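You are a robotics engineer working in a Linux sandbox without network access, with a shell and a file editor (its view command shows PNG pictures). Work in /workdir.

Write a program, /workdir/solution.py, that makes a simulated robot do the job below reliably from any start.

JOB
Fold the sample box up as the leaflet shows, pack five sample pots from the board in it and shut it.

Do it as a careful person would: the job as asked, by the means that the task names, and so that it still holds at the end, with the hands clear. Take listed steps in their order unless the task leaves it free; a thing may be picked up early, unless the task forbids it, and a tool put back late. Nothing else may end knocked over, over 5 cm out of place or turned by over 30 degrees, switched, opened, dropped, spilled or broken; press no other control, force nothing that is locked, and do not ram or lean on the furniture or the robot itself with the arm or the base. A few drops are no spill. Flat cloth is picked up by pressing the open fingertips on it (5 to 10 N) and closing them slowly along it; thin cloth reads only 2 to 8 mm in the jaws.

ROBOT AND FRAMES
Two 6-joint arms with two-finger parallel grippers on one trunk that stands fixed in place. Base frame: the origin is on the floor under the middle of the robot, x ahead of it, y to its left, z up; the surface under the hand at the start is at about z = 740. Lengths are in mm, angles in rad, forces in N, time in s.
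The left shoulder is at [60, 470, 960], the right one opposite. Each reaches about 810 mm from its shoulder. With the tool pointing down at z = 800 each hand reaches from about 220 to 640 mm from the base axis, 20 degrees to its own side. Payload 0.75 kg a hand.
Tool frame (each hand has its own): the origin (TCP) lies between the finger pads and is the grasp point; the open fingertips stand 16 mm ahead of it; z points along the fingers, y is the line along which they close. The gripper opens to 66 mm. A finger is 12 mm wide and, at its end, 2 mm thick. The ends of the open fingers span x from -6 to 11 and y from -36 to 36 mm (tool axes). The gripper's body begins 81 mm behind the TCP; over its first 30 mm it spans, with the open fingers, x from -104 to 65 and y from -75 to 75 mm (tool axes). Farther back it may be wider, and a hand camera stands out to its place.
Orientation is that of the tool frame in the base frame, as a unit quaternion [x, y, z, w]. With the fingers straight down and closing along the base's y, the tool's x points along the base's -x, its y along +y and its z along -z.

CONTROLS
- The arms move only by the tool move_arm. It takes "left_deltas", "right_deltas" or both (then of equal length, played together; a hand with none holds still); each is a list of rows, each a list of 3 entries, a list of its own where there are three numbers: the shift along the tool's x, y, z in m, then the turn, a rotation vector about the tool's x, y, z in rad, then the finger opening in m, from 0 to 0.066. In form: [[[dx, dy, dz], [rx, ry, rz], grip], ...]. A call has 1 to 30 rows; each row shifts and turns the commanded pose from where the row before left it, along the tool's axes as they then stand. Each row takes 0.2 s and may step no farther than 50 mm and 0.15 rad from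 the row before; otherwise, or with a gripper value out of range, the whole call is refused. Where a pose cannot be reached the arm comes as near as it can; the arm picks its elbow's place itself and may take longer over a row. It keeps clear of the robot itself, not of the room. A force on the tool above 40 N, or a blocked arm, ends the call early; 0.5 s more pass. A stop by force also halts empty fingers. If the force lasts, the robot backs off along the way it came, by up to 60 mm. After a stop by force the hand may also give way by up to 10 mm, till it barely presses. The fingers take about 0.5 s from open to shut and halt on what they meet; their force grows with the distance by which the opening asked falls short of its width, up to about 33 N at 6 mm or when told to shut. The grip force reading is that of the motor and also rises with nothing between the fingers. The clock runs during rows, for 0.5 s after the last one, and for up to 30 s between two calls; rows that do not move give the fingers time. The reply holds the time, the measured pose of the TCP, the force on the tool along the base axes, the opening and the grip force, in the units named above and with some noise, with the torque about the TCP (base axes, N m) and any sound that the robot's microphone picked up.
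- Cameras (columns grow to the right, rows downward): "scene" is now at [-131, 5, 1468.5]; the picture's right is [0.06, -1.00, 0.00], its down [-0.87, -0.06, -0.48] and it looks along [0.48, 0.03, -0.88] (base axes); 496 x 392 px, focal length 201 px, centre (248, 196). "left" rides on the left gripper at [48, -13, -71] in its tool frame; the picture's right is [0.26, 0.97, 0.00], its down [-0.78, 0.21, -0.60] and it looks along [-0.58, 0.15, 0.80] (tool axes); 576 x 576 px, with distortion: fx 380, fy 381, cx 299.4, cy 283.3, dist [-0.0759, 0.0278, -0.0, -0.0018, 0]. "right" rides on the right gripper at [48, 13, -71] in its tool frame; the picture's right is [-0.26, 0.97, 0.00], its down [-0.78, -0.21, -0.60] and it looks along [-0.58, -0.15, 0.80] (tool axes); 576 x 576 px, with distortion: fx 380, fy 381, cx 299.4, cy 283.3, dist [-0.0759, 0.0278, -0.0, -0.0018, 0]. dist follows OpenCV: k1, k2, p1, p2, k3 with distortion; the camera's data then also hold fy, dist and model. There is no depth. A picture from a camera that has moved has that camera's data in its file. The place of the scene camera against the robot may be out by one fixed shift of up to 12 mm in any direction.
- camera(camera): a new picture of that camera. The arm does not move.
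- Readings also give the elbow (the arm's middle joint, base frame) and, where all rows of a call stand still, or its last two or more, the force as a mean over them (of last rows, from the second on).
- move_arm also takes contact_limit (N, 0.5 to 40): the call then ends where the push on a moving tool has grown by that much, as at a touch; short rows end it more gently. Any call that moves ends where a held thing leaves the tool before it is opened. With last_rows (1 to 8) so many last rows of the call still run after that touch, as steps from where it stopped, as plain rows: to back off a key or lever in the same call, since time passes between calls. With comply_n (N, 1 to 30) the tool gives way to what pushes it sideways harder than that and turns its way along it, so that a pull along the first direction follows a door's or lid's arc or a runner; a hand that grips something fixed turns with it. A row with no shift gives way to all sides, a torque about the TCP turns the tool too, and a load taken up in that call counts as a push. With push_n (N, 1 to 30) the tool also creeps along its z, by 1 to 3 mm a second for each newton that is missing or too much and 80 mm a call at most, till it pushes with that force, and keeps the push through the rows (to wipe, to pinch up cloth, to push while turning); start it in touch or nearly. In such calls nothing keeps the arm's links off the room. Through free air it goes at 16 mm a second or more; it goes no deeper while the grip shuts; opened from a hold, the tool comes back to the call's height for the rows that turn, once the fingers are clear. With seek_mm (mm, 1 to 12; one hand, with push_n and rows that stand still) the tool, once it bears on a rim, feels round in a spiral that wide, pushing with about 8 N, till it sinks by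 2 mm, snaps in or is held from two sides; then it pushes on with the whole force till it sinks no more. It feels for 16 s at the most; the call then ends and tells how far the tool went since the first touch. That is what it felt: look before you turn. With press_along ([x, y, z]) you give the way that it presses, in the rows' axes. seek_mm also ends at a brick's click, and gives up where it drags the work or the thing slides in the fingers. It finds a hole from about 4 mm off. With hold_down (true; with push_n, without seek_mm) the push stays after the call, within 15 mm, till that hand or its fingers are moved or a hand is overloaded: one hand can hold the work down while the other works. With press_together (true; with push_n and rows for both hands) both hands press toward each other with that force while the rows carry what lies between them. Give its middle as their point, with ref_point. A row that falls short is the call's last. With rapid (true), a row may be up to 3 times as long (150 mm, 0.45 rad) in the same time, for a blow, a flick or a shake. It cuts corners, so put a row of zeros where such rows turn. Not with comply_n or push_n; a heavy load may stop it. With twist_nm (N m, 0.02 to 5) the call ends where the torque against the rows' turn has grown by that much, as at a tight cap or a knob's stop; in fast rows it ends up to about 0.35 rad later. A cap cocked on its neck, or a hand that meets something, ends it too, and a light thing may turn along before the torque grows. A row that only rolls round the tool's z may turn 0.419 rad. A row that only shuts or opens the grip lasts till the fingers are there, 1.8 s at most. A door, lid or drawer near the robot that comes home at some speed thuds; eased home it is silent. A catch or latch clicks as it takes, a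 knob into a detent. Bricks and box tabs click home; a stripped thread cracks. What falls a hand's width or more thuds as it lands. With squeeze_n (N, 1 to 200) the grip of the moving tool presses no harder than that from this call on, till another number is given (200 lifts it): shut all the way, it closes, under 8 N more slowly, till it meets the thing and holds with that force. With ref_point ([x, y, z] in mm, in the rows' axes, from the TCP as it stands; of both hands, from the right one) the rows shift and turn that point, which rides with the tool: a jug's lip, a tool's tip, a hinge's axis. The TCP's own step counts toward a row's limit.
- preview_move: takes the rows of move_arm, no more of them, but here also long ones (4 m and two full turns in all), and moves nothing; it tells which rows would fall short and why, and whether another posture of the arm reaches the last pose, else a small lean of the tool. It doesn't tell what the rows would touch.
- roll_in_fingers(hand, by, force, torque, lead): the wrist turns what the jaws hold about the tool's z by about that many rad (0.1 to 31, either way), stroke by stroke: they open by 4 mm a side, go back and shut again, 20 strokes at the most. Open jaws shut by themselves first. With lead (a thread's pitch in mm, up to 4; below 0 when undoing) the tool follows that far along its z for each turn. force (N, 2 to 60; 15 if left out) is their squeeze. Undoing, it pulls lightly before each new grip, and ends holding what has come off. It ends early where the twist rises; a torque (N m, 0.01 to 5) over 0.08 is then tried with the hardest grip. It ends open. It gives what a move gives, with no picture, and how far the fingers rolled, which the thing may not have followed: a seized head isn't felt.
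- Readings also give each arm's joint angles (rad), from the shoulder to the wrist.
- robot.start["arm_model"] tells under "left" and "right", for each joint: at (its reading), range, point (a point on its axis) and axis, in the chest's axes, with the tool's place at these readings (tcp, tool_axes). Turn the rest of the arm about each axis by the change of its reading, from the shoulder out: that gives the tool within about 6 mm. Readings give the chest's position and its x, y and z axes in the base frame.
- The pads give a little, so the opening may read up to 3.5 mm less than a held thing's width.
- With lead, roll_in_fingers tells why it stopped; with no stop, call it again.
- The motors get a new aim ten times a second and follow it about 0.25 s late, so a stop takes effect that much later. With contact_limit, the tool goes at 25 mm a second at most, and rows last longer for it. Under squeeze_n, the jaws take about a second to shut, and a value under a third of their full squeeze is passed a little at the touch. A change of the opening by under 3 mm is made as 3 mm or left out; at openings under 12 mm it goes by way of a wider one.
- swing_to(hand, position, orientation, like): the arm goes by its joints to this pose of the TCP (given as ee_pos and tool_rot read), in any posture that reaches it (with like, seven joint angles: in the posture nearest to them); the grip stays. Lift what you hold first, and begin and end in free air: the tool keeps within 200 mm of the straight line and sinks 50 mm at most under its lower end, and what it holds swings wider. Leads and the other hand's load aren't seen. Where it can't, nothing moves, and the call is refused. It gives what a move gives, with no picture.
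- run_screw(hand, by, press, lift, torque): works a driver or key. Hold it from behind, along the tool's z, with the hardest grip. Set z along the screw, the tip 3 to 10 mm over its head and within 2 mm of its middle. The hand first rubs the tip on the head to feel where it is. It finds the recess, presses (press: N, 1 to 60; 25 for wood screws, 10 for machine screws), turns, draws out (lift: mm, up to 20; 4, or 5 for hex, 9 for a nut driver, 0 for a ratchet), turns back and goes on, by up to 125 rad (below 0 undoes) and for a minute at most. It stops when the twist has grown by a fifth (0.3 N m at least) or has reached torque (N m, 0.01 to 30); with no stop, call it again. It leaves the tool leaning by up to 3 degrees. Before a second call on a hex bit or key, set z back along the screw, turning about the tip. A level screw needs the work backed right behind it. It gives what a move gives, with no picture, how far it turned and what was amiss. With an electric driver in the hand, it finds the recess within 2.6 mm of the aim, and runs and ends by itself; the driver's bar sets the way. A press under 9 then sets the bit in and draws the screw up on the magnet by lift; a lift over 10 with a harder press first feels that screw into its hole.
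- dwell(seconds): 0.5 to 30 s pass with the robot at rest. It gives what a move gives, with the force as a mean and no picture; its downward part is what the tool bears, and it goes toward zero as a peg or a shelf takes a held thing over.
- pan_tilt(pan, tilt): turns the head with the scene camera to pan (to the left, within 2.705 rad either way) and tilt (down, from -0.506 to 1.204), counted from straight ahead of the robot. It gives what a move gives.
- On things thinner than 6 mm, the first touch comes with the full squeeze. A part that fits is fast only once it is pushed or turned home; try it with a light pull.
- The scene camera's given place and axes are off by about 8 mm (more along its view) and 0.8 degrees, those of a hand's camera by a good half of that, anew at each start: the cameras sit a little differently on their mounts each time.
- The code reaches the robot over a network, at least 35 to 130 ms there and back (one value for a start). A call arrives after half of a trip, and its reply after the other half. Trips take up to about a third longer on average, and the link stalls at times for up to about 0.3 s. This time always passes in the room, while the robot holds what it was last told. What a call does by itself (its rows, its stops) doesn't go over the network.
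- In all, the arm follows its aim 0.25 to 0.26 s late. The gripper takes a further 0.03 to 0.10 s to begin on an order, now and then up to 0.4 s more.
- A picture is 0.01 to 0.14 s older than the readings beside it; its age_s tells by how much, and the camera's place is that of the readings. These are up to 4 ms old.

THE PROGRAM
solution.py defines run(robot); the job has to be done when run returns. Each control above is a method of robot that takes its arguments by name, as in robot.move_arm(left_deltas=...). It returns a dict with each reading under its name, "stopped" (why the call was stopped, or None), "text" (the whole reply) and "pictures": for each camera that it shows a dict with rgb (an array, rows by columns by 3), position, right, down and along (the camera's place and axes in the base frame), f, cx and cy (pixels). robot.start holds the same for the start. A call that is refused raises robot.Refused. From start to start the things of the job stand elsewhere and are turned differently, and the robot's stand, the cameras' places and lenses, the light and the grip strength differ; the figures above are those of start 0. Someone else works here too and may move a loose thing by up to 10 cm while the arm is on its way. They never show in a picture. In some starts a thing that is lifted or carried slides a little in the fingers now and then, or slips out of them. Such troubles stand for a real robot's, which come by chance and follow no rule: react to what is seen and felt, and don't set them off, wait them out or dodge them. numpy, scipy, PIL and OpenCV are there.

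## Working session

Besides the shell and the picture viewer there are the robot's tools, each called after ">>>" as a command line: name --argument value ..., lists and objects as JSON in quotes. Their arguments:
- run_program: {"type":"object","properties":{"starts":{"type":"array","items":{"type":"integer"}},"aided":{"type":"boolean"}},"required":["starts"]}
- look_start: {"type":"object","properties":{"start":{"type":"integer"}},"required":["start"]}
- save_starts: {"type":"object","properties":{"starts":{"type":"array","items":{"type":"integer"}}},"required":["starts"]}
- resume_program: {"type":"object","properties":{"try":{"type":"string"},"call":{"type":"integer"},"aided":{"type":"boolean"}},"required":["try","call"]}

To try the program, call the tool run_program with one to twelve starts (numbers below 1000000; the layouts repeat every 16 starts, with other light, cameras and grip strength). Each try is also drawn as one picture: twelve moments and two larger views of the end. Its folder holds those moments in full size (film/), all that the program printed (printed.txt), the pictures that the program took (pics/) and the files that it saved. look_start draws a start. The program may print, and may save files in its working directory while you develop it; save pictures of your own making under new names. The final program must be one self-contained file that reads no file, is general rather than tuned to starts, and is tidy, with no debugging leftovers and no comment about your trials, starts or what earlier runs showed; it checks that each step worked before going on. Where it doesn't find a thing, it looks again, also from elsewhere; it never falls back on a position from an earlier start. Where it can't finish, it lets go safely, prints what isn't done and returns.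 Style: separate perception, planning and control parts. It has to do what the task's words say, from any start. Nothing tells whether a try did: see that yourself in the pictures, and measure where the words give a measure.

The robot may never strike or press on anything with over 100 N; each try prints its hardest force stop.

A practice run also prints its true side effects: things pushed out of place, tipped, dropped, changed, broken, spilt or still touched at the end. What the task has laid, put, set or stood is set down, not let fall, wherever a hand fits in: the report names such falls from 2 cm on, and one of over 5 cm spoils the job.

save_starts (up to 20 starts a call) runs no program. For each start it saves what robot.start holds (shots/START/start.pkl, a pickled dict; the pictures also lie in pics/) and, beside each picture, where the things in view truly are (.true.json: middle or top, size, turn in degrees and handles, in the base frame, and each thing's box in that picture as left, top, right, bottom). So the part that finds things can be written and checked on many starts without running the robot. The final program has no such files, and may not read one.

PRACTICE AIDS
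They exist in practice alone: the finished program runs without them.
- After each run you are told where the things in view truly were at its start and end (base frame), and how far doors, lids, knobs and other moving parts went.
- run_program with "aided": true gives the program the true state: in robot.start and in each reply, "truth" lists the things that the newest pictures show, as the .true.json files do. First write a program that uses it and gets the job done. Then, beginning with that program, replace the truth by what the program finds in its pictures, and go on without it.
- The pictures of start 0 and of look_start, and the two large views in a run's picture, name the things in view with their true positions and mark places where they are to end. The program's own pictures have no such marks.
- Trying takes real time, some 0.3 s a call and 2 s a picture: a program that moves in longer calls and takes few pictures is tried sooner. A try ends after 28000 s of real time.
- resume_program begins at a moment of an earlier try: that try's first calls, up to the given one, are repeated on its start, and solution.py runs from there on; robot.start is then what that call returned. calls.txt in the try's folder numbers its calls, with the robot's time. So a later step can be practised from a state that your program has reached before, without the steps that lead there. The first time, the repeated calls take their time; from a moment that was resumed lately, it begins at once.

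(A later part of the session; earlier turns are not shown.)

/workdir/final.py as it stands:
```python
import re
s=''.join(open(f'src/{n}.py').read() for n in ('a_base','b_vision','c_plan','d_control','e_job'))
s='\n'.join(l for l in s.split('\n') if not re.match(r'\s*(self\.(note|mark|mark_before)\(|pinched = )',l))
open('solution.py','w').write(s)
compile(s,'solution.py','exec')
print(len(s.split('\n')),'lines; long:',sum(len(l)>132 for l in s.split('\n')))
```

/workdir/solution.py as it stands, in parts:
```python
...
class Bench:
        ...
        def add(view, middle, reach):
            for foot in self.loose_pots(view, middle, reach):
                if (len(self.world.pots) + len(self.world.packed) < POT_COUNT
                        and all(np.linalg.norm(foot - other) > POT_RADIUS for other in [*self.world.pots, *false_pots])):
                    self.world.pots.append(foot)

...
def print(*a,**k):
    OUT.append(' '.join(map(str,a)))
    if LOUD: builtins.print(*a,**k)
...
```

>>> run_program --starts '[61,53,59,56,63,49,54,58,60,55,62,51]' --aided true

```text
start 61: the program ran to its end; ended at 1659 s after 672 calls; force stops 1, the hardest at 40 N; side effects: none; picture: runs/110_start61/film.png
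truly, at the start (base frame, mm): sample box middle [304.0, 292.0, 741.0], turned -96.0 degrees; sample pot middle [363.0, -121.0, 761.0], turned 157.0 degrees; sample box inside top [306.0, 292.0, 743.0], turned -96.0 degrees; sample pot middle [325.0, -196.0, 761.0], turned -169.0 degrees; sample pot middle [402.0, -45.0, 761.0], turned 123.0 degrees; sample pot middle [311.0, -46.0, 761.0], turned 140.0 degrees; sample pot middle [273.0, -122.0, 761.0], turned 174.0 degrees; sample box right side middle [291.0, 167.0, 741.0], turned to 0.0 degrees (shut 90.0, open 0.0); sample box right back ear middle [388.0, 157.0, 741.0], turned to 0.0 degrees (shut 90.0, open 0.0); board middle [328.0, -103.0, 744.0], turned 153.0 degrees; sample box back wall middle [402.0, 282.0, 741.0], turned to -0.0 degrees (shut 90.0, open 0.0); sample box right lid wing middle [486.0, 157.0, 741.0], turned to 0.0 degrees (shut 90.0, open 0.0); sample box front wall middle [206.0, 303.0, 741.0], turned to -0.0 degrees (shut 90.0, open 0.0); sample box wall top middle [178.0, 306.0, 741.0], turned to -0.0 degrees (shut 90.0, open 0.0); sample box lid middle [495.0, 272.0, 741.0], turned to -0.0 degrees (shut 90.0, open 0.0); sample box inner wall middle [151.0, 309.0, 741.0], turned to -0.0 degrees (shut 90.0, open 0.0)
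truly, at the end (base frame, mm): sample box middle [324.0, 144.0, 741.0], turned 6.0 degrees; box leaflet middle [541.0, 618.0, 873.0], turned -102.0 degrees
truly, parts that move: sample box right side turns from 90 (shut) to 0 (open) degrees: 0 at the start, 0 to 143.7 on the way, 89.3 at the end; sample box right back ear turns from 90 (shut) to 0 (open) degrees: 0 at the start, -16.7 to 141.9 on the way, 89.4 at the end; sample box back wall turns from 90 (shut) to 0 (open) degrees: -0 at the start, -0.7 to 90.5 on the way, 87.5 at the end; sample box right lid wing turns from 90 (shut) to 0 (open) degrees: 0 at the start, 0 to 168.4 on the way, 91.7 at the end; sample box front wall turns from 90 (shut) to 0 (open) degrees: -0 at the start, -0.1 to 90.6 on the way, 89.5 at the end; sample box wall top turns from 90 (shut) to 0 (open) degrees: -0 at the start, -0 to 98 on the way, 81.4 at the end; sample box lid turns from 90 (shut) to 0 (open) degrees: -0 at the start, -0.5 to 92.5 on the way, 92.5 at the end; sample box inner wall turns from 90 (shut) to 0 (open) degrees: -0 at the start, -0.1 to 109.8 on the way, 97.6 at the end
15 done 2 troubles [] 1556s

start 53: the program ran to its end; ended at 1562 s after 657 calls; force stops 1, the hardest at 40 N; side effects: none; picture: runs/110_start53/film.png
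truly, at the start (base frame, mm): sample box middle [301.0, 221.0, 741.0], turned 27.0 degrees; sample pot middle [240.0, -67.0, 761.0], turned 65.0 degrees; sample box inside top [300.0, 222.0, 743.0], turned 27.0 degrees; sample pot middle [318.0, -219.0, 761.0], turned -3.0 degrees; sample pot middle [370.0, -144.0, 761.0], turned 14.0 degrees; sample pot middle [331.0, -69.0, 761.0], turned 48.0 degrees; sample pot middle [279.0, -143.0, 761.0], turned 31.0 degrees; sample box front wall middle [345.0, 133.0, 741.0], turned to -0.0 degrees (shut 90.0, open 0.0); board middle [315.0, -125.0, 744.0], turned 27.0 degrees; sample box wall top middle [358.0, 108.0, 741.0], turned to -0.0 degrees (shut 90.0, open 0.0); sample box inner wall middle [370.0, 84.0, 741.0], turned to -0.0 degrees (shut 90.0, open 0.0); sample box left front ear middle [234.0, 75.0, 741.0], turned to -0.0 degrees (shut 90.0, open 0.0); sample box right front ear middle [458.0, 189.0, 741.0], turned to -0.0 degrees (shut 90.0, open 0.0); sample box right side middle [413.0, 278.0, 741.0], turned to 0.0 degrees (shut 90.0, open 0.0); sample box back wall middle [256.0, 309.0, 741.0], turned to -0.0 degrees (shut 90.0, open 0.0); sample box right back ear middle [368.0, 366.0, 741.0], turned to 0.0 degrees (shut 90.0, open 0.0)
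truly, at the end (base frame, mm): 
truly, parts that move: sample box front wall turns from 90 (shut) to 0 (open) degrees: -0 at the start, -0.1 to 90.6 on the way, 89.5 at the end; sample box wall top turns from 90 (shut) to 0 (open) degrees: -0 at the start, -0 to 98 on the way, 82.3 at the end; sample box inner wall turns from 90 (shut) to 0 (open) degrees: -0 at the start, -1 to 109.3 on the way, 96.8 at the end; sample box left front ear turns from 90 (shut) to 0 (open) degrees: -0 at the start, -16.8 to 146.2 on the way, 89.6 at the end; sample box right front ear turns from 90 (shut) to 0 (open) degrees: -0 at the start, -19 to 139.3 on the way, 89.6 at the end; sample box right side turns from 90 (shut) to 0 (open) degrees: 0 at the start, 0 to 144.7 on the way, 90 at the end; sample box back wall turns from 90 (shut) to 0 (open) degrees: -0 at the start, -0.9 to 90.5 on the way, 88.6 at the end; sample box right back ear turns from 90 (shut) to 0 (open) degrees: 0 at the start, -19.3 to 151.2 on the way, 89.5 at the end
15 done 1 troubles [] 1492s

start 59: the program ran to its end; ended at 1645 s after 698 calls; force stops 1, the hardest at 40 N; side effects: none; picture: runs/110_start59/film.png
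truly, at the start (base frame, mm): sample box middle [327.0, 128.0, 741.0], turned -80.0 degrees; sample pot middle [309.0, -106.0, 761.0], turned 85.0 degrees; sample box inside top [329.0, 129.0, 743.0], turned -80.0 degrees; sample pot middle [311.0, -197.0, 761.0], turned 68.0 degrees; sample pot middle [235.0, -159.0, 761.0], turned 102.0 degrees; sample pot middle [387.0, -235.0, 761.0], turned 34.0 degrees; sample pot middle [385.0, -144.0, 761.0], turned 51.0 degrees; sample box right side middle [349.0, 4.0, 741.0], turned to 0.0 degrees (shut 90.0, open 0.0); board middle [329.0, -161.0, 744.0], turned 64.0 degrees; sample box right back ear middle [446.0, 22.0, 741.0], turned to 0.0 degrees (shut 90.0, open 0.0); sample box back wall middle [424.0, 146.0, 741.0], turned to -0.0 degrees (shut 90.0, open 0.0); sample box front wall middle [230.0, 111.0, 741.0], turned to -0.0 degrees (shut 90.0, open 0.0); sample box right front ear middle [251.0, -13.0, 741.0], turned to -0.0 degrees (shut 90.0, open 0.0); sample box left side middle [305.0, 253.0, 741.0], turned to 0.0 degrees (shut 90.0, open 0.0); sample box right lid wing middle [540.0, 49.0, 741.0], turned to 0.0 degrees (shut 90.0, open 0.0); sample box lid middle [516.0, 162.0, 741.0], turned to 0.0 degrees (shut 90.0, open 0.0)
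truly, at the end (base frame, mm): work light switch middle [200.0, -823.0, 1104.0], turned to -10.0 degrees (shut -10.0, open 10.0); box leaflet middle [562.0, 531.0, 873.0], turned -85.0 degrees; board middle [329.0, -162.0, 744.0], turned 64.0 degrees
truly, parts that move: sample box right side turns from 90 (shut) to 0 (open) degrees: 0 at the start, 0 to 141.7 on the way, 89.3 at the end; sample box right back ear turns from 90 (shut) to 0 (open) degrees: 0 at the start, -14.8 to 144.4 on the way, 89.5 at the end; sample box back wall turns from 90 (shut) to 0 (open) degrees: -0 at the start, -1 to 90.5 on the way, 88.4 at the end; sample box front wall turns from 90 (shut) to 0 (open) degrees: -0 at the start, -0.1 to 90.8 on the way, 89.5 at the end; sample box right front ear turns from 90 (shut) to 0 (open) degrees: -0 at the start, -14.8 to 136.8 on the way, 89.6 at the end; sample box left side turns from 90 (shut) to 0 (open) degrees: 0 at the start, 0 to 148.2 on the way, 89.4 at the end; sample box right lid wing turns from 90 (shut) to 0 (open) degrees: 0 at the start, 0 to 168.4 on the way, 90.2 at the end; sample box lid turns from 90 (shut) to 0 (open) degrees: 0 at the start, 0 to 92.7 on the way, 92.7 at the end
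15 done 1 troubles [] 1557s

start 56: the program ran to its end; ended at 1586 s after 663 calls; force stops 2, the hardest at 42 N; side effects: none; picture: runs/110_start56/film.png
truly, at the start (base frame, mm): sample box middle [294.0, 197.0, 741.0], turned -63.0 degrees; sample pot middle [339.0, -145.0, 761.0], turned -89.0 degrees; sample box inside top [296.0, 197.0, 743.0], turned -63.0 degrees; sample pot middle [490.0, -148.0, 761.0], turned -38.0 degrees; sample pot middle [417.0, -192.0, 761.0], turned -72.0 degrees; sample pot middle [412.0, -101.0, 761.0], turned -55.0 degrees; sample pot middle [485.0, -57.0, 761.0], turned -21.0 degrees; sample box right back ear middle [439.0, 128.0, 741.0], turned to 0.0 degrees (shut 90.0, open 0.0); sample box right side middle [351.0, 84.0, 741.0], turned to 0.0 degrees (shut 90.0, open 0.0); sample box back wall middle [383.0, 241.0, 741.0], turned to -0.0 degrees (shut 90.0, open 0.0); sample box right lid wing middle [521.0, 181.0, 741.0], turned to 0.0 degrees (shut 90.0, open 0.0); board middle [433.0, -136.0, 744.0], turned -59.0 degrees; sample box right front ear middle [261.0, 39.0, 741.0], turned to -0.0 degrees (shut 90.0, open 0.0); sample box lid middle [466.0, 283.0, 741.0], turned to -0.0 degrees (shut 90.0, open 0.0); sample box front wall middle [206.0, 153.0, 741.0], turned to -0.0 degrees (shut 90.0, open 0.0); sample box left back ear middle [326.0, 353.0, 741.0], turned to 0.0 degrees (shut 90.0, open 0.0)
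truly, at the end (base frame, mm): sample box middle [349.0, 106.0, 741.0], turned -39.0 degrees
truly, parts that move: sample box right back ear turns from 90 (shut) to 0 (open) degrees: 0 at the start, -14.2 to 144.6 on the way, 89.5 at the end; sample box right side turns from 90 (shut) to 0 (open) degrees: 0 at the start, 0 to 142.8 on the way, 89.7 at the end; sample box back wall turns from 90 (shut) to 0 (open) degrees: -0 at the start, -0.6 to 90.6 on the way, 88.1 at the end; sample box right lid wing turns from 90 (shut) to 0 (open) degrees: 0 at the start, 0 to 170.4 on the way, 100 at the end; sample box right front ear turns from 90 (shut) to 0 (open) degrees: -0 at the start, -14 to 142.5 on the way, 89.6 at the end; sample box lid turns from 90 (shut) to 0 (open) degrees: -0 at the start, -0 to 91.8 on the way, 91.8 at the end; sample box front wall turns from 90 (shut) to 0 (open) degrees: -0 at the start, -0.1 to 91 on the way, 89.5 at the end; sample box left back ear turns from 90 (shut) to 0 (open) degrees: 0 at the start, -13.6 to 142.6 on the way, 89.4 at the end
15 done 2 troubles [] 1570s

start 63: the program ran to its end; ended at 1745 s after 756 calls; force stops 2, the hardest at 43 N; side effects: none; picture: runs/110_start63/film.png
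truly, at the start (base frame, mm): sample box middle [381.0, 261.0, 741.0], turned -51.0 degrees; sample pot middle [469.0, -88.0, 761.0], turned 134.0 degrees; sample box inside top [382.0, 262.0, 743.0], turned -51.0 degrees; sample pot middle [513.0, -167.0, 761.0], turned 151.0 degrees; sample pot middle [423.0, -159.0, 761.0], turned 168.0 degrees; sample pot middle [467.0, -238.0, 761.0], turned -175.0 degrees; sample pot middle [559.0, -95.0, 761.0], turned 117.0 degrees; sample box front wall middle [304.0, 199.0, 741.0], turned to -0.0 degrees (shut 90.0, open 0.0); sample box right front ear middle [382.0, 100.0, 741.0], turned to -0.0 degrees (shut 90.0, open 0.0); sample box right side middle [460.0, 162.0, 741.0], turned to 0.0 degrees (shut 90.0, open 0.0); sample box wall top middle [282.0, 181.0, 741.0], turned to -0.0 degrees (shut 90.0, open 0.0); sample box inner wall middle [261.0, 164.0, 741.0], turned to -0.0 degrees (shut 90.0, open 0.0); sample box back wall middle [458.0, 323.0, 741.0], turned to -0.0 degrees (shut 90.0, open 0.0); sample box right back ear middle [536.0, 224.0, 741.0], turned to 0.0 degrees (shut 90.0, open 0.0); sample box left front ear middle [224.0, 296.0, 741.0], turned to -0.0 degrees (shut 90.0, open 0.0); sample box left side middle [302.0, 359.0, 741.0], turned to 0.0 degrees (shut 90.0, open 0.0)
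truly, at the end (base frame, mm): sample box middle [314.0, 130.0, 741.0], turned -4.0 degrees
truly, parts that move: sample box front wall turns from 90 (shut) to 0 (open) degrees: -0 at the start, -0.4 to 90.9 on the way, 89.5 at the end; sample box right front ear turns from 90 (shut) to 0 (open) degrees: -0 at the start, -10.3 to 135.7 on the way, 89.6 at the end; sample box right side turns from 90 (shut) to 0 (open) degrees: 0 at the start, 0 to 139.5 on the way, 89.2 at the end; sample box wall top turns from 90 (shut) to 0 (open) degrees: -0 at the start, -0 to 98.1 on the way, 82.5 at the end; sample box inner wall turns from 90 (shut) to 0 (open) degrees: -0 at the start, -0.2 to 109.3 on the way, 96.6 at the end; sample box back wall turns from 90 (shut) to 0 (open) degrees: -0 at the start, -0.2 to 90.6 on the way, 88.7 at the end; sample box right back ear turns from 90 (shut) to 0 (open) degrees: 0 at the start, -10.3 to 143.7 on the way, 89.5 at the end; sample box left front ear turns from 90 (shut) to 0 (open) degrees: -0 at the start, -18.5 to 142.7 on the way, 89.6 at the end
15 done 5 troubles [] 1657s

start 49: the program ran to its end; ended at 1635 s after 686 calls; force stops 1, the hardest at 40 N; side effects: none; picture: runs/110_start49/film.png
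truly, at the start (base frame, mm): sample box middle [315.0, 135.0, 741.0], turned -98.0 degrees; sample pot middle [314.0, -292.0, 761.0], turned -177.0 degrees; sample box inside top [316.0, 135.0, 743.0], turned -98.0 degrees; sample pot middle [412.0, -152.0, 761.0], turned 115.0 degrees; sample pot middle [322.0, -141.0, 761.0], turned 132.0 degrees; sample pot middle [363.0, -222.0, 761.0], turned 149.0 degrees; sample pot middle [273.0, -211.0, 761.0], turned 166.0 degrees; sample box right side middle [297.0, 10.0, 741.0], turned to 0.0 degrees (shut 90.0, open 0.0); sample box right front ear middle [198.0, 24.0, 741.0], turned to -0.0 degrees (shut 90.0, open 0.0); board middle [330.0, -199.0, 744.0], turned 145.0 degrees; sample box right back ear middle [395.0, -3.0, 741.0], turned to 0.0 degrees (shut 90.0, open 0.0); sample box front wall middle [217.0, 149.0, 741.0], turned to -0.0 degrees (shut 90.0, open 0.0); sample box wall top middle [189.0, 153.0, 741.0], turned to -0.0 degrees (shut 90.0, open 0.0); sample box back wall middle [413.0, 122.0, 741.0], turned to -0.0 degrees (shut 90.0, open 0.0); sample box inner wall middle [162.0, 157.0, 741.0], turned to -0.0 degrees (shut 90.0, open 0.0); sample box right lid wing middle [492.0, -6.0, 741.0], turned to 0.0 degrees (shut 90.0, open 0.0)
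truly, at the end (base frame, mm): sample box middle [315.0, 139.0, 741.0], turned -24.0 degrees; sample box inside top [316.0, 140.0, 743.0], turned -24.0 degrees; work light swivel middle [200.0, -800.0, 1198.0], turned to -70.0 degrees (shut -90.0, open 90.0); board middle [330.0, -199.0, 744.0], turned 145.0 degrees; work light head middle [201.0, -800.0, 1293.0], turned to 35.0 degrees (shut -45.0, open 45.0)
truly, parts that move: sample box right side turns from 90 (shut) to 0 (open) degrees: 0 at the start, 0 to 143.5 on the way, 89.5 at the end; sample box right front ear turns from 90 (shut) to 0 (open) degrees: -0 at the start, -16 to 141.7 on the way, 89.6 at the end; sample box right back ear turns from 90 (shut) to 0 (open) degrees: 0 at the start, -16.4 to 143.2 on the way, 89.5 at the end; sample box front wall turns from 90 (shut) to 0 (open) degrees: -0 at the start, -0.1 to 90.7 on the way, 89.5 at the end; sample box wall top turns from 90 (shut) to 0 (open) degrees: -0 at the start, -0 to 97.5 on the way, 81.4 at the end; sample box back wall turns from 90 (shut) to 0 (open) degrees: -0 at the start, -0.6 to 90.6 on the way, 89.3 at the end; sample box inner wall turns from 90 (shut) to 0 (open) degrees: -0 at the start, -0.7 to 109.3 on the way, 97.7 at the end; sample box right lid wing turns from 90 (shut) to 0 (open) degrees: 0 at the start, 0 to 170.6 on the way, 90 at the end
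15 done 1 troubles [] 1584s

start 54: the program ran to its end; ended at 1446 s after 610 calls; force stops 0; side effects: none; picture: runs/110_start54/film.png
truly, at the start (base frame, mm): sample box middle [370.0, 232.0, 741.0], turned -65.0 degrees; sample pot middle [491.0, -49.0, 761.0], turned -165.0 degrees; sample box inside top [371.0, 233.0, 743.0], turned -65.0 degrees; sample pot middle [404.0, -22.0, 761.0], turned 178.0 degrees; sample pot middle [506.0, -132.0, 761.0], turned -131.0 degrees; sample pot middle [420.0, -105.0, 761.0], turned -148.0 degrees; sample pot middle [475.0, 35.0, 761.0], turned 161.0 degrees; sample box front wall middle [280.0, 190.0, 741.0], turned to -0.0 degrees (shut 90.0, open 0.0); sample box wall top middle [255.0, 178.0, 741.0], turned to -0.0 degrees (shut 90.0, open 0.0); sample box right side middle [424.0, 118.0, 741.0], turned to 0.0 degrees (shut 90.0, open 0.0); sample box back wall middle [459.0, 275.0, 741.0], turned to -0.0 degrees (shut 90.0, open 0.0); sample box inner wall middle [230.0, 167.0, 741.0], turned to -0.0 degrees (shut 90.0, open 0.0); sample box right front ear middle [333.0, 76.0, 741.0], turned to -0.0 degrees (shut 90.0, open 0.0); sample box left side middle [316.0, 346.0, 741.0], turned to 0.0 degrees (shut 90.0, open 0.0); sample box left front ear middle [225.0, 304.0, 741.0], turned to -0.0 degrees (shut 90.0, open 0.0); sample box right back ear middle [512.0, 161.0, 741.0], turned to 0.0 degrees (shut 90.0, open 0.0)
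truly, at the end (base frame, mm): sample box middle [325.0, 139.0, 741.0], turned 9.0 degrees
truly, parts that move: sample box front wall turns from 90 (shut) to 0 (open) degrees: -0 at the start, -0.2 to 90.7 on the way, 89.4 at the end; sample box wall top turns from 90 (shut) to 0 (open) degrees: -0 at the start, -0 to 97.8 on the way, 83.4 at the end; sample box right side turns from 90 (shut) to 0 (open) degrees: 0 at the start, 0 to 142.8 on the way, 89.4 at the end; sample box back wall turns from 90 (shut) to 0 (open) degrees: -0 at the start, -0.7 to 90.5 on the way, 87.5 at the end; sample box inner wall turns from 90 (shut) to 0 (open) degrees: -0 at the start, -0.2 to 109.7 on the way, 95.7 at the end; sample box right front ear turns from 90 (shut) to 0 (open) degrees: -0 at the start, -14 to 136.7 on the way, 89.6 at the end; sample box left side turns from 90 (shut) to 0 (open) degrees: 0 at the start, 0 to 148.1 on the way, 89.5 at the end; sample box left front ear turns from 90 (shut) to 0 (open) degrees: -0 at the start, -27.8 to 145.7 on the way, 89.6 at the end
15 done 1 troubles [] 1394s

start 58: the program ran to its end; ended at 1685 s after 683 calls; force stops 0; side effects: none; picture: runs/110_start58/film.png
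truly, at the start (base frame, mm): sample box middle [326.0, 103.0, 741.0], turned -29.0 degrees; sample pot middle [381.0, -243.0, 761.0], turned -70.0 degrees; sample box inside top [327.0, 104.0, 743.0], turned -29.0 degrees; sample pot middle [444.0, -106.0, 761.0], turned -19.0 degrees; sample pot middle [373.0, -153.0, 761.0], turned -53.0 degrees; sample pot middle [302.0, -199.0, 761.0], turned -87.0 degrees; sample pot middle [452.0, -196.0, 761.0], turned -36.0 degrees; sample box front wall middle [277.0, 16.0, 741.0], turned to -0.0 degrees (shut 90.0, open 0.0); sample box wall top middle [264.0, -8.0, 741.0], turned to -0.0 degrees (shut 90.0, open 0.0); sample box inner wall middle [250.0, -32.0, 741.0], turned to -0.0 degrees (shut 90.0, open 0.0); sample box left front ear middle [167.0, 77.0, 741.0], turned to -0.0 degrees (shut 90.0, open 0.0); sample box left side middle [216.0, 164.0, 741.0], turned to 0.0 degrees (shut 90.0, open 0.0); board middle [395.0, -186.0, 744.0], turned -57.0 degrees; sample box back wall middle [374.0, 189.0, 741.0], turned to -0.0 degrees (shut 90.0, open 0.0); sample box right front ear middle [387.0, -46.0, 741.0], turned to -0.0 degrees (shut 90.0, open 0.0); sample box right side middle [436.0, 41.0, 741.0], turned to 0.0 degrees (shut 90.0, open 0.0)
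truly, at the end (base frame, mm): sample box middle [332.0, 95.0, 741.0], turned -34.0 degrees; sample box inside top [333.0, 97.0, 743.0], turned -34.0 degrees; board middle [395.0, -186.0, 744.0], turned -57.0 degrees
truly, parts that move: sample box front wall turns from 90 (shut) to 0 (open) degrees: -0 at the start, -0.1 to 90.8 on the way, 89.5 at the end; sample box wall top turns from 90 (shut) to 0 (open) degrees: -0 at the start, -0 to 98.4 on the way, 82.2 at the end; sample box inner wall turns from 90 (shut) to 0 (open) degrees: -0 at the start, -0.2 to 109.6 on the way, 96.9 at the end; sample box left front ear turns from 90 (shut) to 0 (open) degrees: -0 at the start, -12.4 to 144.7 on the way, 89.8 at the end; sample box left side turns from 90 (shut) to 0 (open) degrees: 0 at the start, 0 to 142 on the way, 89.2 at the end; sample box back wall turns from 90 (shut) to 0 (open) degrees: -0 at the start, -0.8 to 90.6 on the way, 89.7 at the end; sample box right front ear turns from 90 (shut) to 0 (open) degrees: -0 at the start, -10.1 to 145.2 on the way, 89.6 at the end; sample box right side turns from 90 (shut) to 0 (open) degrees: 0 at the start, 0 to 139.4 on the way, 89.2 at the end
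15 done 2 troubles [] 1560s

start 60: the program ran to its end; ended at 1393 s after 601 calls; force stops 0; side effects: none; picture: runs/110_start60/film.png
truly, at the start (base frame, mm): sample box middle [336.0, 203.0, 741.0], turned -102.0 degrees; sample pot middle [415.0, -126.0, 761.0], turned 168.0 degrees; sample box inside top [337.0, 203.0, 743.0], turned -102.0 degrees; sample pot middle [552.0, -64.0, 761.0], turned 117.0 degrees; sample pot middle [462.0, -55.0, 761.0], turned 134.0 degrees; sample pot middle [458.0, -205.0, 761.0], turned -175.0 degrees; sample pot middle [505.0, -135.0, 761.0], turned 151.0 degrees; sample box right side middle [310.0, 80.0, 741.0], turned to 0.0 degrees (shut 90.0, open 0.0); sample box right back ear middle [407.0, 60.0, 741.0], turned to 0.0 degrees (shut 90.0, open 0.0); sample box back wall middle [432.0, 184.0, 741.0], turned to -0.0 degrees (shut 90.0, open 0.0); sample box right front ear middle [213.0, 100.0, 741.0], turned to -0.0 degrees (shut 90.0, open 0.0); sample box front wall middle [239.0, 223.0, 741.0], turned to -0.0 degrees (shut 90.0, open 0.0); sample box wall top middle [212.0, 229.0, 741.0], turned to -0.0 degrees (shut 90.0, open 0.0); sample box inner wall middle [185.0, 234.0, 741.0], turned to -0.0 degrees (shut 90.0, open 0.0); sample box right lid wing middle [504.0, 51.0, 741.0], turned to 0.0 degrees (shut 90.0, open 0.0); sample box lid middle [524.0, 165.0, 741.0], turned to -0.0 degrees (shut 90.0, open 0.0)
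truly, at the end (base frame, mm): sample box inside top [344.0, 129.0, 743.0], turned -37.0 degrees
truly, parts that move: sample box right side turns from 90 (shut) to 0 (open) degrees: 0 at the start, 0 to 144.4 on the way, 90.8 at the end; sample box right back ear turns from 90 (shut) to 0 (open) degrees: 0 at the start, -18.6 to 149.8 on the way, 89.5 at the end; sample box back wall turns from 90 (shut) to 0 (open) degrees: -0 at the start, -0.9 to 90.6 on the way, 87.5 at the end; sample box right front ear turns from 90 (shut) to 0 (open) degrees: -0 at the start, -18.3 to 135.8 on the way, 89.6 at the end; sample box front wall turns from 90 (shut) to 0 (open) degrees: -0 at the start, -0.2 to 90.8 on the way, 89.5 at the end; sample box wall top turns from 90 (shut) to 0 (open) degrees: -0 at the start, -0 to 98.4 on the way, 83 at the end; sample box inner wall turns from 90 (shut) to 0 (open) degrees: -0 at the start, -1.8 to 109.2 on the way, 96.1 at the end; sample box right lid wing turns from 90 (shut) to 0 (open) degrees: 0 at the start, 0 to 172 on the way, 101.3 at the end
15 done 1 troubles [] 1360s

start 55: the program ran to its end; ended at 1460 s after 618 calls; force stops 1, the hardest at 40 N; side effects: none; picture: runs/110_start55/film.png
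truly, at the start (base frame, mm): sample box middle [404.0, 277.0, 741.0], turned -96.0 degrees; sample pot middle [378.0, 3.0, 761.0], turned -148.0 degrees; sample box inside top [405.0, 277.0, 743.0], turned -96.0 degrees; sample pot middle [453.0, -127.0, 761.0], turned -97.0 degrees; sample pot middle [453.0, -37.0, 761.0], turned -114.0 degrees; sample pot middle [528.0, -77.0, 761.0], turned -80.0 degrees; sample pot middle [378.0, -87.0, 761.0], turned -131.0 degrees; board middle [434.0, -72.0, 744.0], turned -118.0 degrees; sample box front wall middle [305.0, 288.0, 741.0], turned to -0.0 degrees (shut 90.0, open 0.0); sample box wall top middle [278.0, 291.0, 741.0], turned to -0.0 degrees (shut 90.0, open 0.0); sample box right front ear middle [290.0, 163.0, 741.0], turned to -0.0 degrees (shut 90.0, open 0.0); sample box inner wall middle [251.0, 294.0, 741.0], turned to -0.0 degrees (shut 90.0, open 0.0); sample box right side middle [389.0, 151.0, 741.0], turned to 0.0 degrees (shut 90.0, open 0.0); sample box back wall middle [502.0, 266.0, 741.0], turned to -0.0 degrees (shut 90.0, open 0.0); sample box left front ear middle [318.0, 413.0, 741.0], turned to -0.0 degrees (shut 90.0, open 0.0); sample box left side middle [418.0, 402.0, 741.0], turned to 0.0 degrees (shut 90.0, open 0.0)
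truly, at the end (base frame, mm): sample box middle [326.0, 149.0, 741.0], turned 1.0 degrees
truly, parts that move: sample box front wall turns from 90 (shut) to 0 (open) degrees: -0 at the start, -0.1 to 90.7 on the way, 89.5 at the end; sample box wall top turns from 90 (shut) to 0 (open) degrees: -0 at the start, -0 to 97.9 on the way, 82.4 at the end; sample box right front ear turns from 90 (shut) to 0 (open) degrees: -0 at the start, -14.4 to 143.3 on the way, 89.6 at the end; sample box inner wall turns from 90 (shut) to 0 (open) degrees: -0 at the start, -2.3 to 108.7 on the way, 96.6 at the end; sample box right side turns from 90 (shut) to 0 (open) degrees: 0 at the start, 0 to 143 on the way, 89.4 at the end; sample box back wall turns from 90 (shut) to 0 (open) degrees: -0 at the start, -0.8 to 90.5 on the way, 88.1 at the end; sample box left front ear turns from 90 (shut) to 0 (open) degrees: -0 at the start, -24.5 to 144.2 on the way, 89.6 at the end; sample box left side turns from 90 (shut) to 0 (open) degrees: 0 at the start, 0 to 146.8 on the way, 89.4 at the end
15 done 2 troubles [] 1395s

start 62: the program ran to its end; ended at 1583 s after 666 calls; force stops 1, the hardest at 40 N; side effects: none; picture: runs/110_start62/film.png
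truly, at the start (base frame, mm): sample box middle [338.0, 290.0, 741.0], turned -123.0 degrees; sample pot middle [368.0, -85.0, 761.0], turned -78.0 degrees; sample box inside top [340.0, 289.0, 743.0], turned -123.0 degrees; sample pot middle [421.0, -158.0, 761.0], turned -61.0 degrees; sample pot middle [452.0, -73.0, 761.0], turned -44.0 degrees; sample pot middle [284.0, -97.0, 761.0], turned -112.0 degrees; sample pot middle [337.0, -170.0, 761.0], turned -95.0 degrees; sample box back wall middle [421.0, 235.0, 741.0], turned to -0.0 degrees (shut 90.0, open 0.0); sample box left back ear middle [490.0, 341.0, 741.0], turned to 0.0 degrees (shut 90.0, open 0.0); sample box lid middle [499.0, 184.0, 741.0], turned to 0.0 degrees (shut 90.0, open 0.0); board middle [374.0, -125.0, 744.0], turned -82.0 degrees; sample box left lid wing middle [565.0, 278.0, 741.0], turned to 0.0 degrees (shut 90.0, open 0.0); sample box left side middle [408.0, 395.0, 741.0], turned to 0.0 degrees (shut 90.0, open 0.0); sample box right back ear middle [351.0, 130.0, 741.0], turned to 0.0 degrees (shut 90.0, open 0.0); sample box right lid wing middle [437.0, 86.0, 741.0], turned to 0.0 degrees (shut 90.0, open 0.0); sample box right side middle [269.0, 184.0, 741.0], turned to 0.0 degrees (shut 90.0, open 0.0)
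truly, at the end (base frame, mm): sample box middle [313.0, 127.0, 741.0], turned -7.0 degrees; sample box inside top [313.0, 129.0, 743.0], turned -7.0 degrees
truly, parts that move: sample box back wall turns from 90 (shut) to 0 (open) degrees: -0 at the start, -0.6 to 90.6 on the way, 89.5 at the end; sample box left back ear turns from 90 (shut) to 0 (open) degrees: 0 at the start, -22.4 to 147.8 on the way, 89.6 at the end; sample box lid turns from 90 (shut) to 0 (open) degrees: 0 at the start, -0.4 to 92.5 on the way, 92.5 at the end; sample box left lid wing turns from 90 (shut) to 0 (open) degrees: 0 at the start, 0 to 172 on the way, 100.4 at the end; sample box left side turns from 90 (shut) to 0 (open) degrees: 0 at the start, 0 to 145.9 on the way, 89.4 at the end; sample box right back ear turns from 90 (shut) to 0 (open) degrees: 0 at the start, -16.6 to 141.4 on the way, 89.6 at the end; sample box right lid wing turns from 90 (shut) to 0 (open) degrees: 0 at the start, 0 to 171.9 on the way, 92 at the end; sample box right side turns from 90 (shut) to 0 (open) degrees: 0 at the start, 0 to 143.6 on the way, 89.4 at the end
15 done 2 troubles [] 1522s

start 51: the program ran to its end; ended at 1527 s after 645 calls; force stops 0; side effects: none; picture: runs/110_start51/film.png
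truly, at the start (base frame, mm): sample box middle [341.0, 211.0, 741.0], turned -88.0 degrees; sample pot middle [330.0, -129.0, 761.0], turned 37.0 degrees; sample box inside top [342.0, 211.0, 743.0], turned -88.0 degrees; sample pot middle [283.0, -58.0, 761.0], turned 71.0 degrees; sample pot middle [373.0, -50.0, 761.0], turned 54.0 degrees; sample pot middle [377.0, -200.0, 761.0], turned 3.0 degrees; sample pot middle [420.0, -121.0, 761.0], turned 20.0 degrees; sample box right side middle [344.0, 85.0, 741.0], turned to 0.0 degrees (shut 90.0, open 0.0); board middle [363.0, -107.0, 744.0], turned 33.0 degrees; sample box right front ear middle [244.0, 82.0, 741.0], turned to -0.0 degrees (shut 90.0, open 0.0); sample box right back ear middle [442.0, 88.0, 741.0], turned to 0.0 degrees (shut 90.0, open 0.0); sample box front wall middle [242.0, 208.0, 741.0], turned to -0.0 degrees (shut 90.0, open 0.0); sample box back wall middle [439.0, 214.0, 741.0], turned to -0.0 degrees (shut 90.0, open 0.0); sample box right lid wing middle [539.0, 101.0, 741.0], turned to 0.0 degrees (shut 90.0, open 0.0); sample box lid middle [533.0, 217.0, 741.0], turned to 0.0 degrees (shut 90.0, open 0.0); sample box left side middle [337.0, 337.0, 741.0], turned to 0.0 degrees (shut 90.0, open 0.0)
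truly, at the end (base frame, mm): sample box middle [323.0, 140.0, 741.0], turned -16.0 degrees; sample box inside top [324.0, 141.0, 743.0], turned -16.0 degrees
truly, parts that move: sample box right side turns from 90 (shut) to 0 (open) degrees: 0 at the start, 0 to 143.2 on the way, 89.4 at the end; sample box right front ear turns from 90 (shut) to 0 (open) degrees: -0 at the start, -14.9 to 142.4 on the way, 89.6 at the end; sample box right back ear turns from 90 (shut) to 0 (open) degrees: 0 at the start, -15.1 to 140.5 on the way, 89.4 at the end; sample box front wall turns from 90 (shut) to 0 (open) degrees: -0 at the start, -0.1 to 90.5 on the way, 89.5 at the end; sample box back wall turns from 90 (shut) to 0 (open) degrees: -0 at the start, -0.4 to 90.6 on the way, 87.6 at the end; sample box right lid wing turns from 90 (shut) to 0 (open) degrees: 0 at the start, 0 to 171 on the way, 90.6 at the end; sample box lid turns from 90 (shut) to 0 (open) degrees: 0 at the start, -0.1 to 93.6 on the way, 93.6 at the end; sample box left side turns from 90 (shut) to 0 (open) degrees: 0 at the start, 0 to 146.8 on the way, 89.4 at the end
15 done 1 troubles [] 1476s
```

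```bash
cd /workdir; for d in runs/110_*; do echo "# $d"; awk '/^== before/{s=$3" "$4" "$5} /^== (pot|survey)/{s=$2} /STOP/&&!/left the tool/{print "   "substr($0,1,110)} /TROUBLE/{print "  ["s"]"substr($0,1,150)} /found|BOARD/{print substr($0,1,100)}' $d/out.txt; done; echo; grep -h "again" runs/110_*/out.txt | sed 's/|.*//' | tr -d '[]' | awk '{d=sqrt($2*$2+$3*$3); if(d>m)m=d; s+=d;n++; if(NF<3)k++} END{print "again",n,s/n,m,k}'; grep -h "lowered" runs/110_*/out.txt | sed 's/|.*//' | tr -d '[]' | awk '{print $4}' | sort -n | awk '{a[NR]=$1} END{print "lowered z",NR,a[1],a[int(NR/2)],a[NR-2],a[NR]}'; grep -h "stands" runs/110_*/out.txt | sed 's/|.*//' | tr -d '[]' | awk '{d=sqrt($2*$2+$3*$3); if(d>m)m=d; s+=d;n++} END{print "stands",n,s/n,m}'
```

```text
# runs/110_start49
      STOP 195 move_arm stopped in row 3 (left hand): the force on the tool passed its limit at 40 N (the reading
  [right front ear]   TROUBLE the left hand was stopped: stopped in row 3 (left hand): the force on the tool passed its limit at 40 N (the readings are from after the st
   found 63.0 | 436,121,-141 RS:81 RFE:60
# runs/110_start51
  [lid call 602]   TROUBLE the box is not where it was | 326,147,-15 
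   found | 326,147,-15 
# runs/110_start53
      STOP 52 move_arm stopped in row 18 (left hand): the force on the tool passed its limit at 40 N (the reading
  [right side call]   TROUBLE the left hand was stopped: stopped in row 18 (left hand): the force on the tool passed its limit at 40 N (the readings are from after the s
   found 39.0 | 294,218,27 RS:32
# runs/110_start54
  [right front ear]   TROUBLE the right front ear may not have stayed | 419,348,-78 
   found 84.0 | 419,348,-78 
# runs/110_start55
      STOP 180 move_arm stopped in row 16 (left hand): the force on the tool passed its limit at 40 N (the readin
  [left front ear]   TROUBLE the left hand was stopped: stopped in row 16 (left hand): the force on the tool passed its limit at 40 N (the readings are from after the s
   found 54.0 | 400,268,-96 LS:82 LFE:53
  [pot']   TROUBLE the box is not where it was | 323,151,0 
   found | 323,151,0 
# runs/110_start56
      STOP 202 move_arm stopped in row 3 (left hand): the force on the tool passed its limit at 40 N (the reading
  [left front ear]   TROUBLE the left hand was stopped: stopped in row 3 (left hand): the force on the tool passed its limit at 40 N (the readings are from after the st
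   found 93.0 | 445,216,-123 LS:68 LFE:83
      STOP 305 move_arm stopped in row 11 (left hand): the force on the tool passed its limit at 42 N (the readin
  [front wall call]   TROUBLE the left hand was stopped: stopped in row 11 (left hand): the force on the tool passed its limit at 42 N (the readings are from after the s
   found 48.0 8.0 | 360,174,138 RS:85 RFE:84 FW:49 WT:52 IW:6 LFE:83
# runs/110_start58
  [right side call]   TROUBLE the flap is not between the fingers | 292,90,-31 
   found 0.0 | 292,90,-31 
  [left back ear]   TROUBLE the left back ear may not have stayed | 412,254,91 
   found 81.0 | 412,254,91 
# runs/110_start59
      STOP 193 move_arm stopped in row 3 (left hand): the force on the tool passed its limit at 40 N (the reading
  [right front ear]   TROUBLE the left hand was stopped: stopped in row 3 (left hand): the force on the tool passed its limit at 40 N (the readings are from after the st
   found 30.0 | 397,186,-147 RS:83 RFE:27
# runs/110_start60
  [pot]   TROUBLE a pot has moved | 346,131,-36 
   found | 346,131,-36 
# runs/110_start61
      STOP 98 move_arm stopped in row 20 (left hand): the force on the tool passed its limit at 40 N (the reading
  [right side call]   TROUBLE the left hand was stopped: stopped in row 20 (left hand): the force on the tool passed its limit at 40 N (the readings are from after the s
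   found 30.0 | 343,267,-96 RS:31
  [front wall call]   TROUBLE there is no free way for the left arm | 621,252,94 
   found | 621,252,94 
# runs/110_start62
      STOP 155 move_arm stopped in row 3 (left hand): the force on the tool passed its limit at 40 N (the reading
  [left front ear]   TROUBLE the left hand was stopped: stopped in row 3 (left hand): the force on the tool passed its limit at 40 N (the readings are from after the st
   found 90.0 | 394,177,-116 LS:79 LFE:87
  [right side upright]   TROUBLE the front wall cannot be reached | 349,168,114 LS:86
   found | 349,168,114 
# runs/110_start63
  [survey]   TROUBLE the box has not followed the hand | 316,431,-48 
   found | 316,431,-48 
  [right front ear]   TROUBLE the right front ear may not have stayed | 434,422,50 
   found 81.0 | 434,422,50 
      STOP 233 move_arm stopped in row 4 (left hand): the force on the tool passed its limit at 40 N (the reading
  [left back ear]   TROUBLE the left hand was stopped: stopped in row 4 (left hand): the force on the tool passed its limit at 40 N (the readings are from after the st
   found 27.0 | 436,413,53 LS:84 LBE:27
      STOP 254 move_arm stopped in row 12 (left hand): the force on the tool passed its limit at 43 N (the readin
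  [left back ear']   TROUBLE the left hand was stopped: stopped in row 12 (left hand): the force on the tool passed its limit at 43 N (the readings are from after the s
   found 30.0 | 441,408,53 LS:84 LBE:27
  [pot]   TROUBLE a pot has moved | 314,133,-4 
   found | 314,133,-4 

again 94 0.6454 4.68615 2
lowered z 184 -5.5 -1.3 1.2 2.7
stands 91 2.49747 6.44981
```

View /workdir/runs/110_start60/film.png

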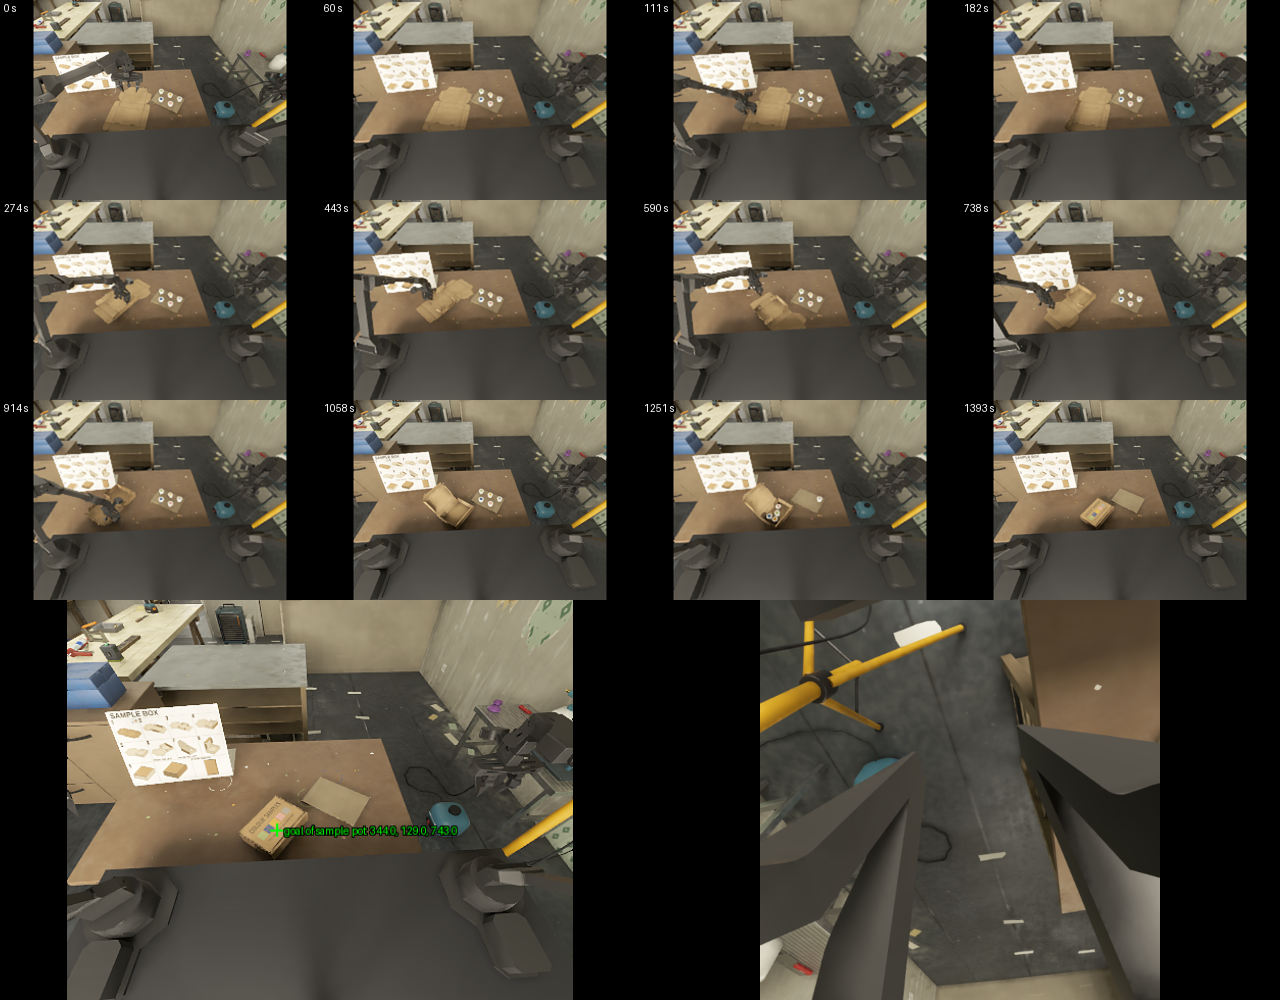

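```bash
cd /workdir; cp -r src tmp/src_v16; python final.py; cp solution.py tmp/final_v16.py; python - <<'EOF'
import ast,re,collections
s=open('solution.py').read();t=ast.parse(s)
words=collections.Counter(re.findall(r'\w+',s))
names=set()
for n in ast.walk(t):
    if isinstance(n,(ast.FunctionDef,ast.ClassDef)): names.add(n.name)
    if isinstance(n,ast.Name) and isinstance(n.ctx,ast.Store): names.add(n.id)
    if isinstance(n,ast.arg): names.add(n.arg)
    if isinstance(n,ast.alias): names.add(n.asname or n.name)
print('once:',[n for n in names if words[n]==1])
for f in ast.walk(t):
    if isinstance(f,ast.FunctionDef):
        st={n.id for n in ast.walk(f) if isinstance(n,ast.Name) and isinstance(n.ctx,ast.Store)}|{a.arg for a in f.args.args}
        ld={n.id for n in ast.walk(f) if isinstance(n,ast.Name) and isinstance(n.ctx,ast.Load)}
        if st-ld-{'_','self'}: print(f.name,st-ld-{'_','self'})
print(collections.Counter(len(l)//4*4 for l in s.split('\n') if len(l)>=120))
EOF
for d in 49 56 59 62 55 63 53 61; do echo "# $d"; grep -B4 "force on the tool passed" runs/110_start$d/out.txt | grep -v TROUBLE | cut -c1-130 | grep -v "^--" | head -5; done
```

```text
2660 lines; long: 9
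once: ['__matmul__', 'torque', 'fold_front', 'fold_ear', 'fold_lid', 'fold_flap', 'fold_wall', 'fold_back']
joint_room {'hand'}
frames {'view'}
edges {'view'}
frames {'view'}
frames {'view'}
orders_for {'order'}
fold_wall {'step'}
fold_front {'step'}
fold_back {'step'}
fold_lid {'step'}
Counter({120: 62, 124: 17, 128: 16, 132: 7, 136: 3, 144: 1})
# 49
   the ear has no 1.9 | 427,130,-140 RS:88 RFE:107
      193 move_arm l [334.  133.7 760.3] F[-8.  9. 25.] g1.9 17
      194 dwell  0
      195 move_arm l [335.2 132.7 760.3] F[0. 1. 2.] g8.0 20
   STOP 195 move_arm stopped in row 3 (left hand): the force on the tool passed its limit at 40 N (the readings
# 56
   the ear has no 2.6 | 427,210,-123 LS:80 LFE:142
      200 move_arm l [439.2 296.5 758.9] F[-10.   5.  30.] g2.6 18
      201 dwell  0
      202 move_arm l [439.  295.9 759.2] F[-2.  1. -1.] g8.9 18
   STOP 202 move_arm stopped in row 3 (left hand): the force on the tool passed its limit at 40 N (the readings
# 59
   the ear has no 2.1 | 386,188,-146 RS:89 RFE:52
      191 move_arm l [279.  236.2 759.2] F[-8.  2. 27.] g2.1 13
      192 dwell  0
      193 move_arm l [279.2 236.1 759.2] F[ 0. -1.  2.] g8.9 22
   STOP 193 move_arm stopped in row 3 (left hand): the force on the tool passed its limit at 40 N (the readings
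# 62
   the ear has no 2.2 | 380,167,-112 LS:85 LFE:148
      153 move_arm l [385.9 246.9 759.7] F[-11.   3.  24.] g2.2 18
      154 dwell  0
      155 move_arm l [386.2 245.9 759.8] F[-1.  0.  6.] g8.8 18
   STOP 155 move_arm stopped in row 3 (left hand): the force on the tool passed its limit at 40 N (the readings
# 55
   the ear has no 2.2 | 380,279,-95 LS:91 LFE:56
      178 move_arm l [312.9 363.  760.5] F[-3.  0.  7.] g65.5 4
      179 move_arm l [313.2 362.8 760.3] F[-5.  2. 24.] g65.1 2
      180 move_arm l [326.  341.5 758.3] F[-2.  1.  6.] g1.9 17
   STOP 180 move_arm stopped in row 16 (left hand): the force on the tool passed its limit at 40 N (the reading
# 63
   the ear has no 2.1 | 425,413,52 LS:88 LBE:52
      231 move_arm l [307.5 425.6 757.9] F[-14.  -4.  34.] g1.9 13
      232 dwell  0
      233 move_arm l [308.2 425.8 758.5] F[ 3. -0.  7.] g11.1 22
   STOP 233 move_arm stopped in row 4 (left hand): the force on the tool passed its limit at 40 N (the readings
# 53
   rock -0.6 -4.3 203.0 29.7 | 301,221,27 RS:45
      50 move_arm l [417.1 275.1 759.9] F[-5.  4. 18.] g64.8 14
      51 move_arm l [410.8 272.2 757.7] F[ 1.  1. 21.] g49.0 7
      52 move_arm l [393.8 260.7 771. ] F[-2. -0.  6.] g43.5 18
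   STOP 52 move_arm stopped in row 18 (left hand): the force on the tool passed its limit at 40 N (the reading
# 61
   rock -0.3 -4.0 282.0 31.5 | 342,260,-96 RS:45
      96 move_arm l [334.6 133.2 758.7] F[-4.  5. 18.] g65.1 16
      97 move_arm l [335.2 139.6 757. ] F[-1. -1. 17.] g50.1 7
      98 move_arm l [333.3 153.3 770.3] F[-0.  0.  5.] g44.9 20
   STOP 98 move_arm stopped in row 20 (left hand): the force on the tool passed its limit at 40 N (the reading
```

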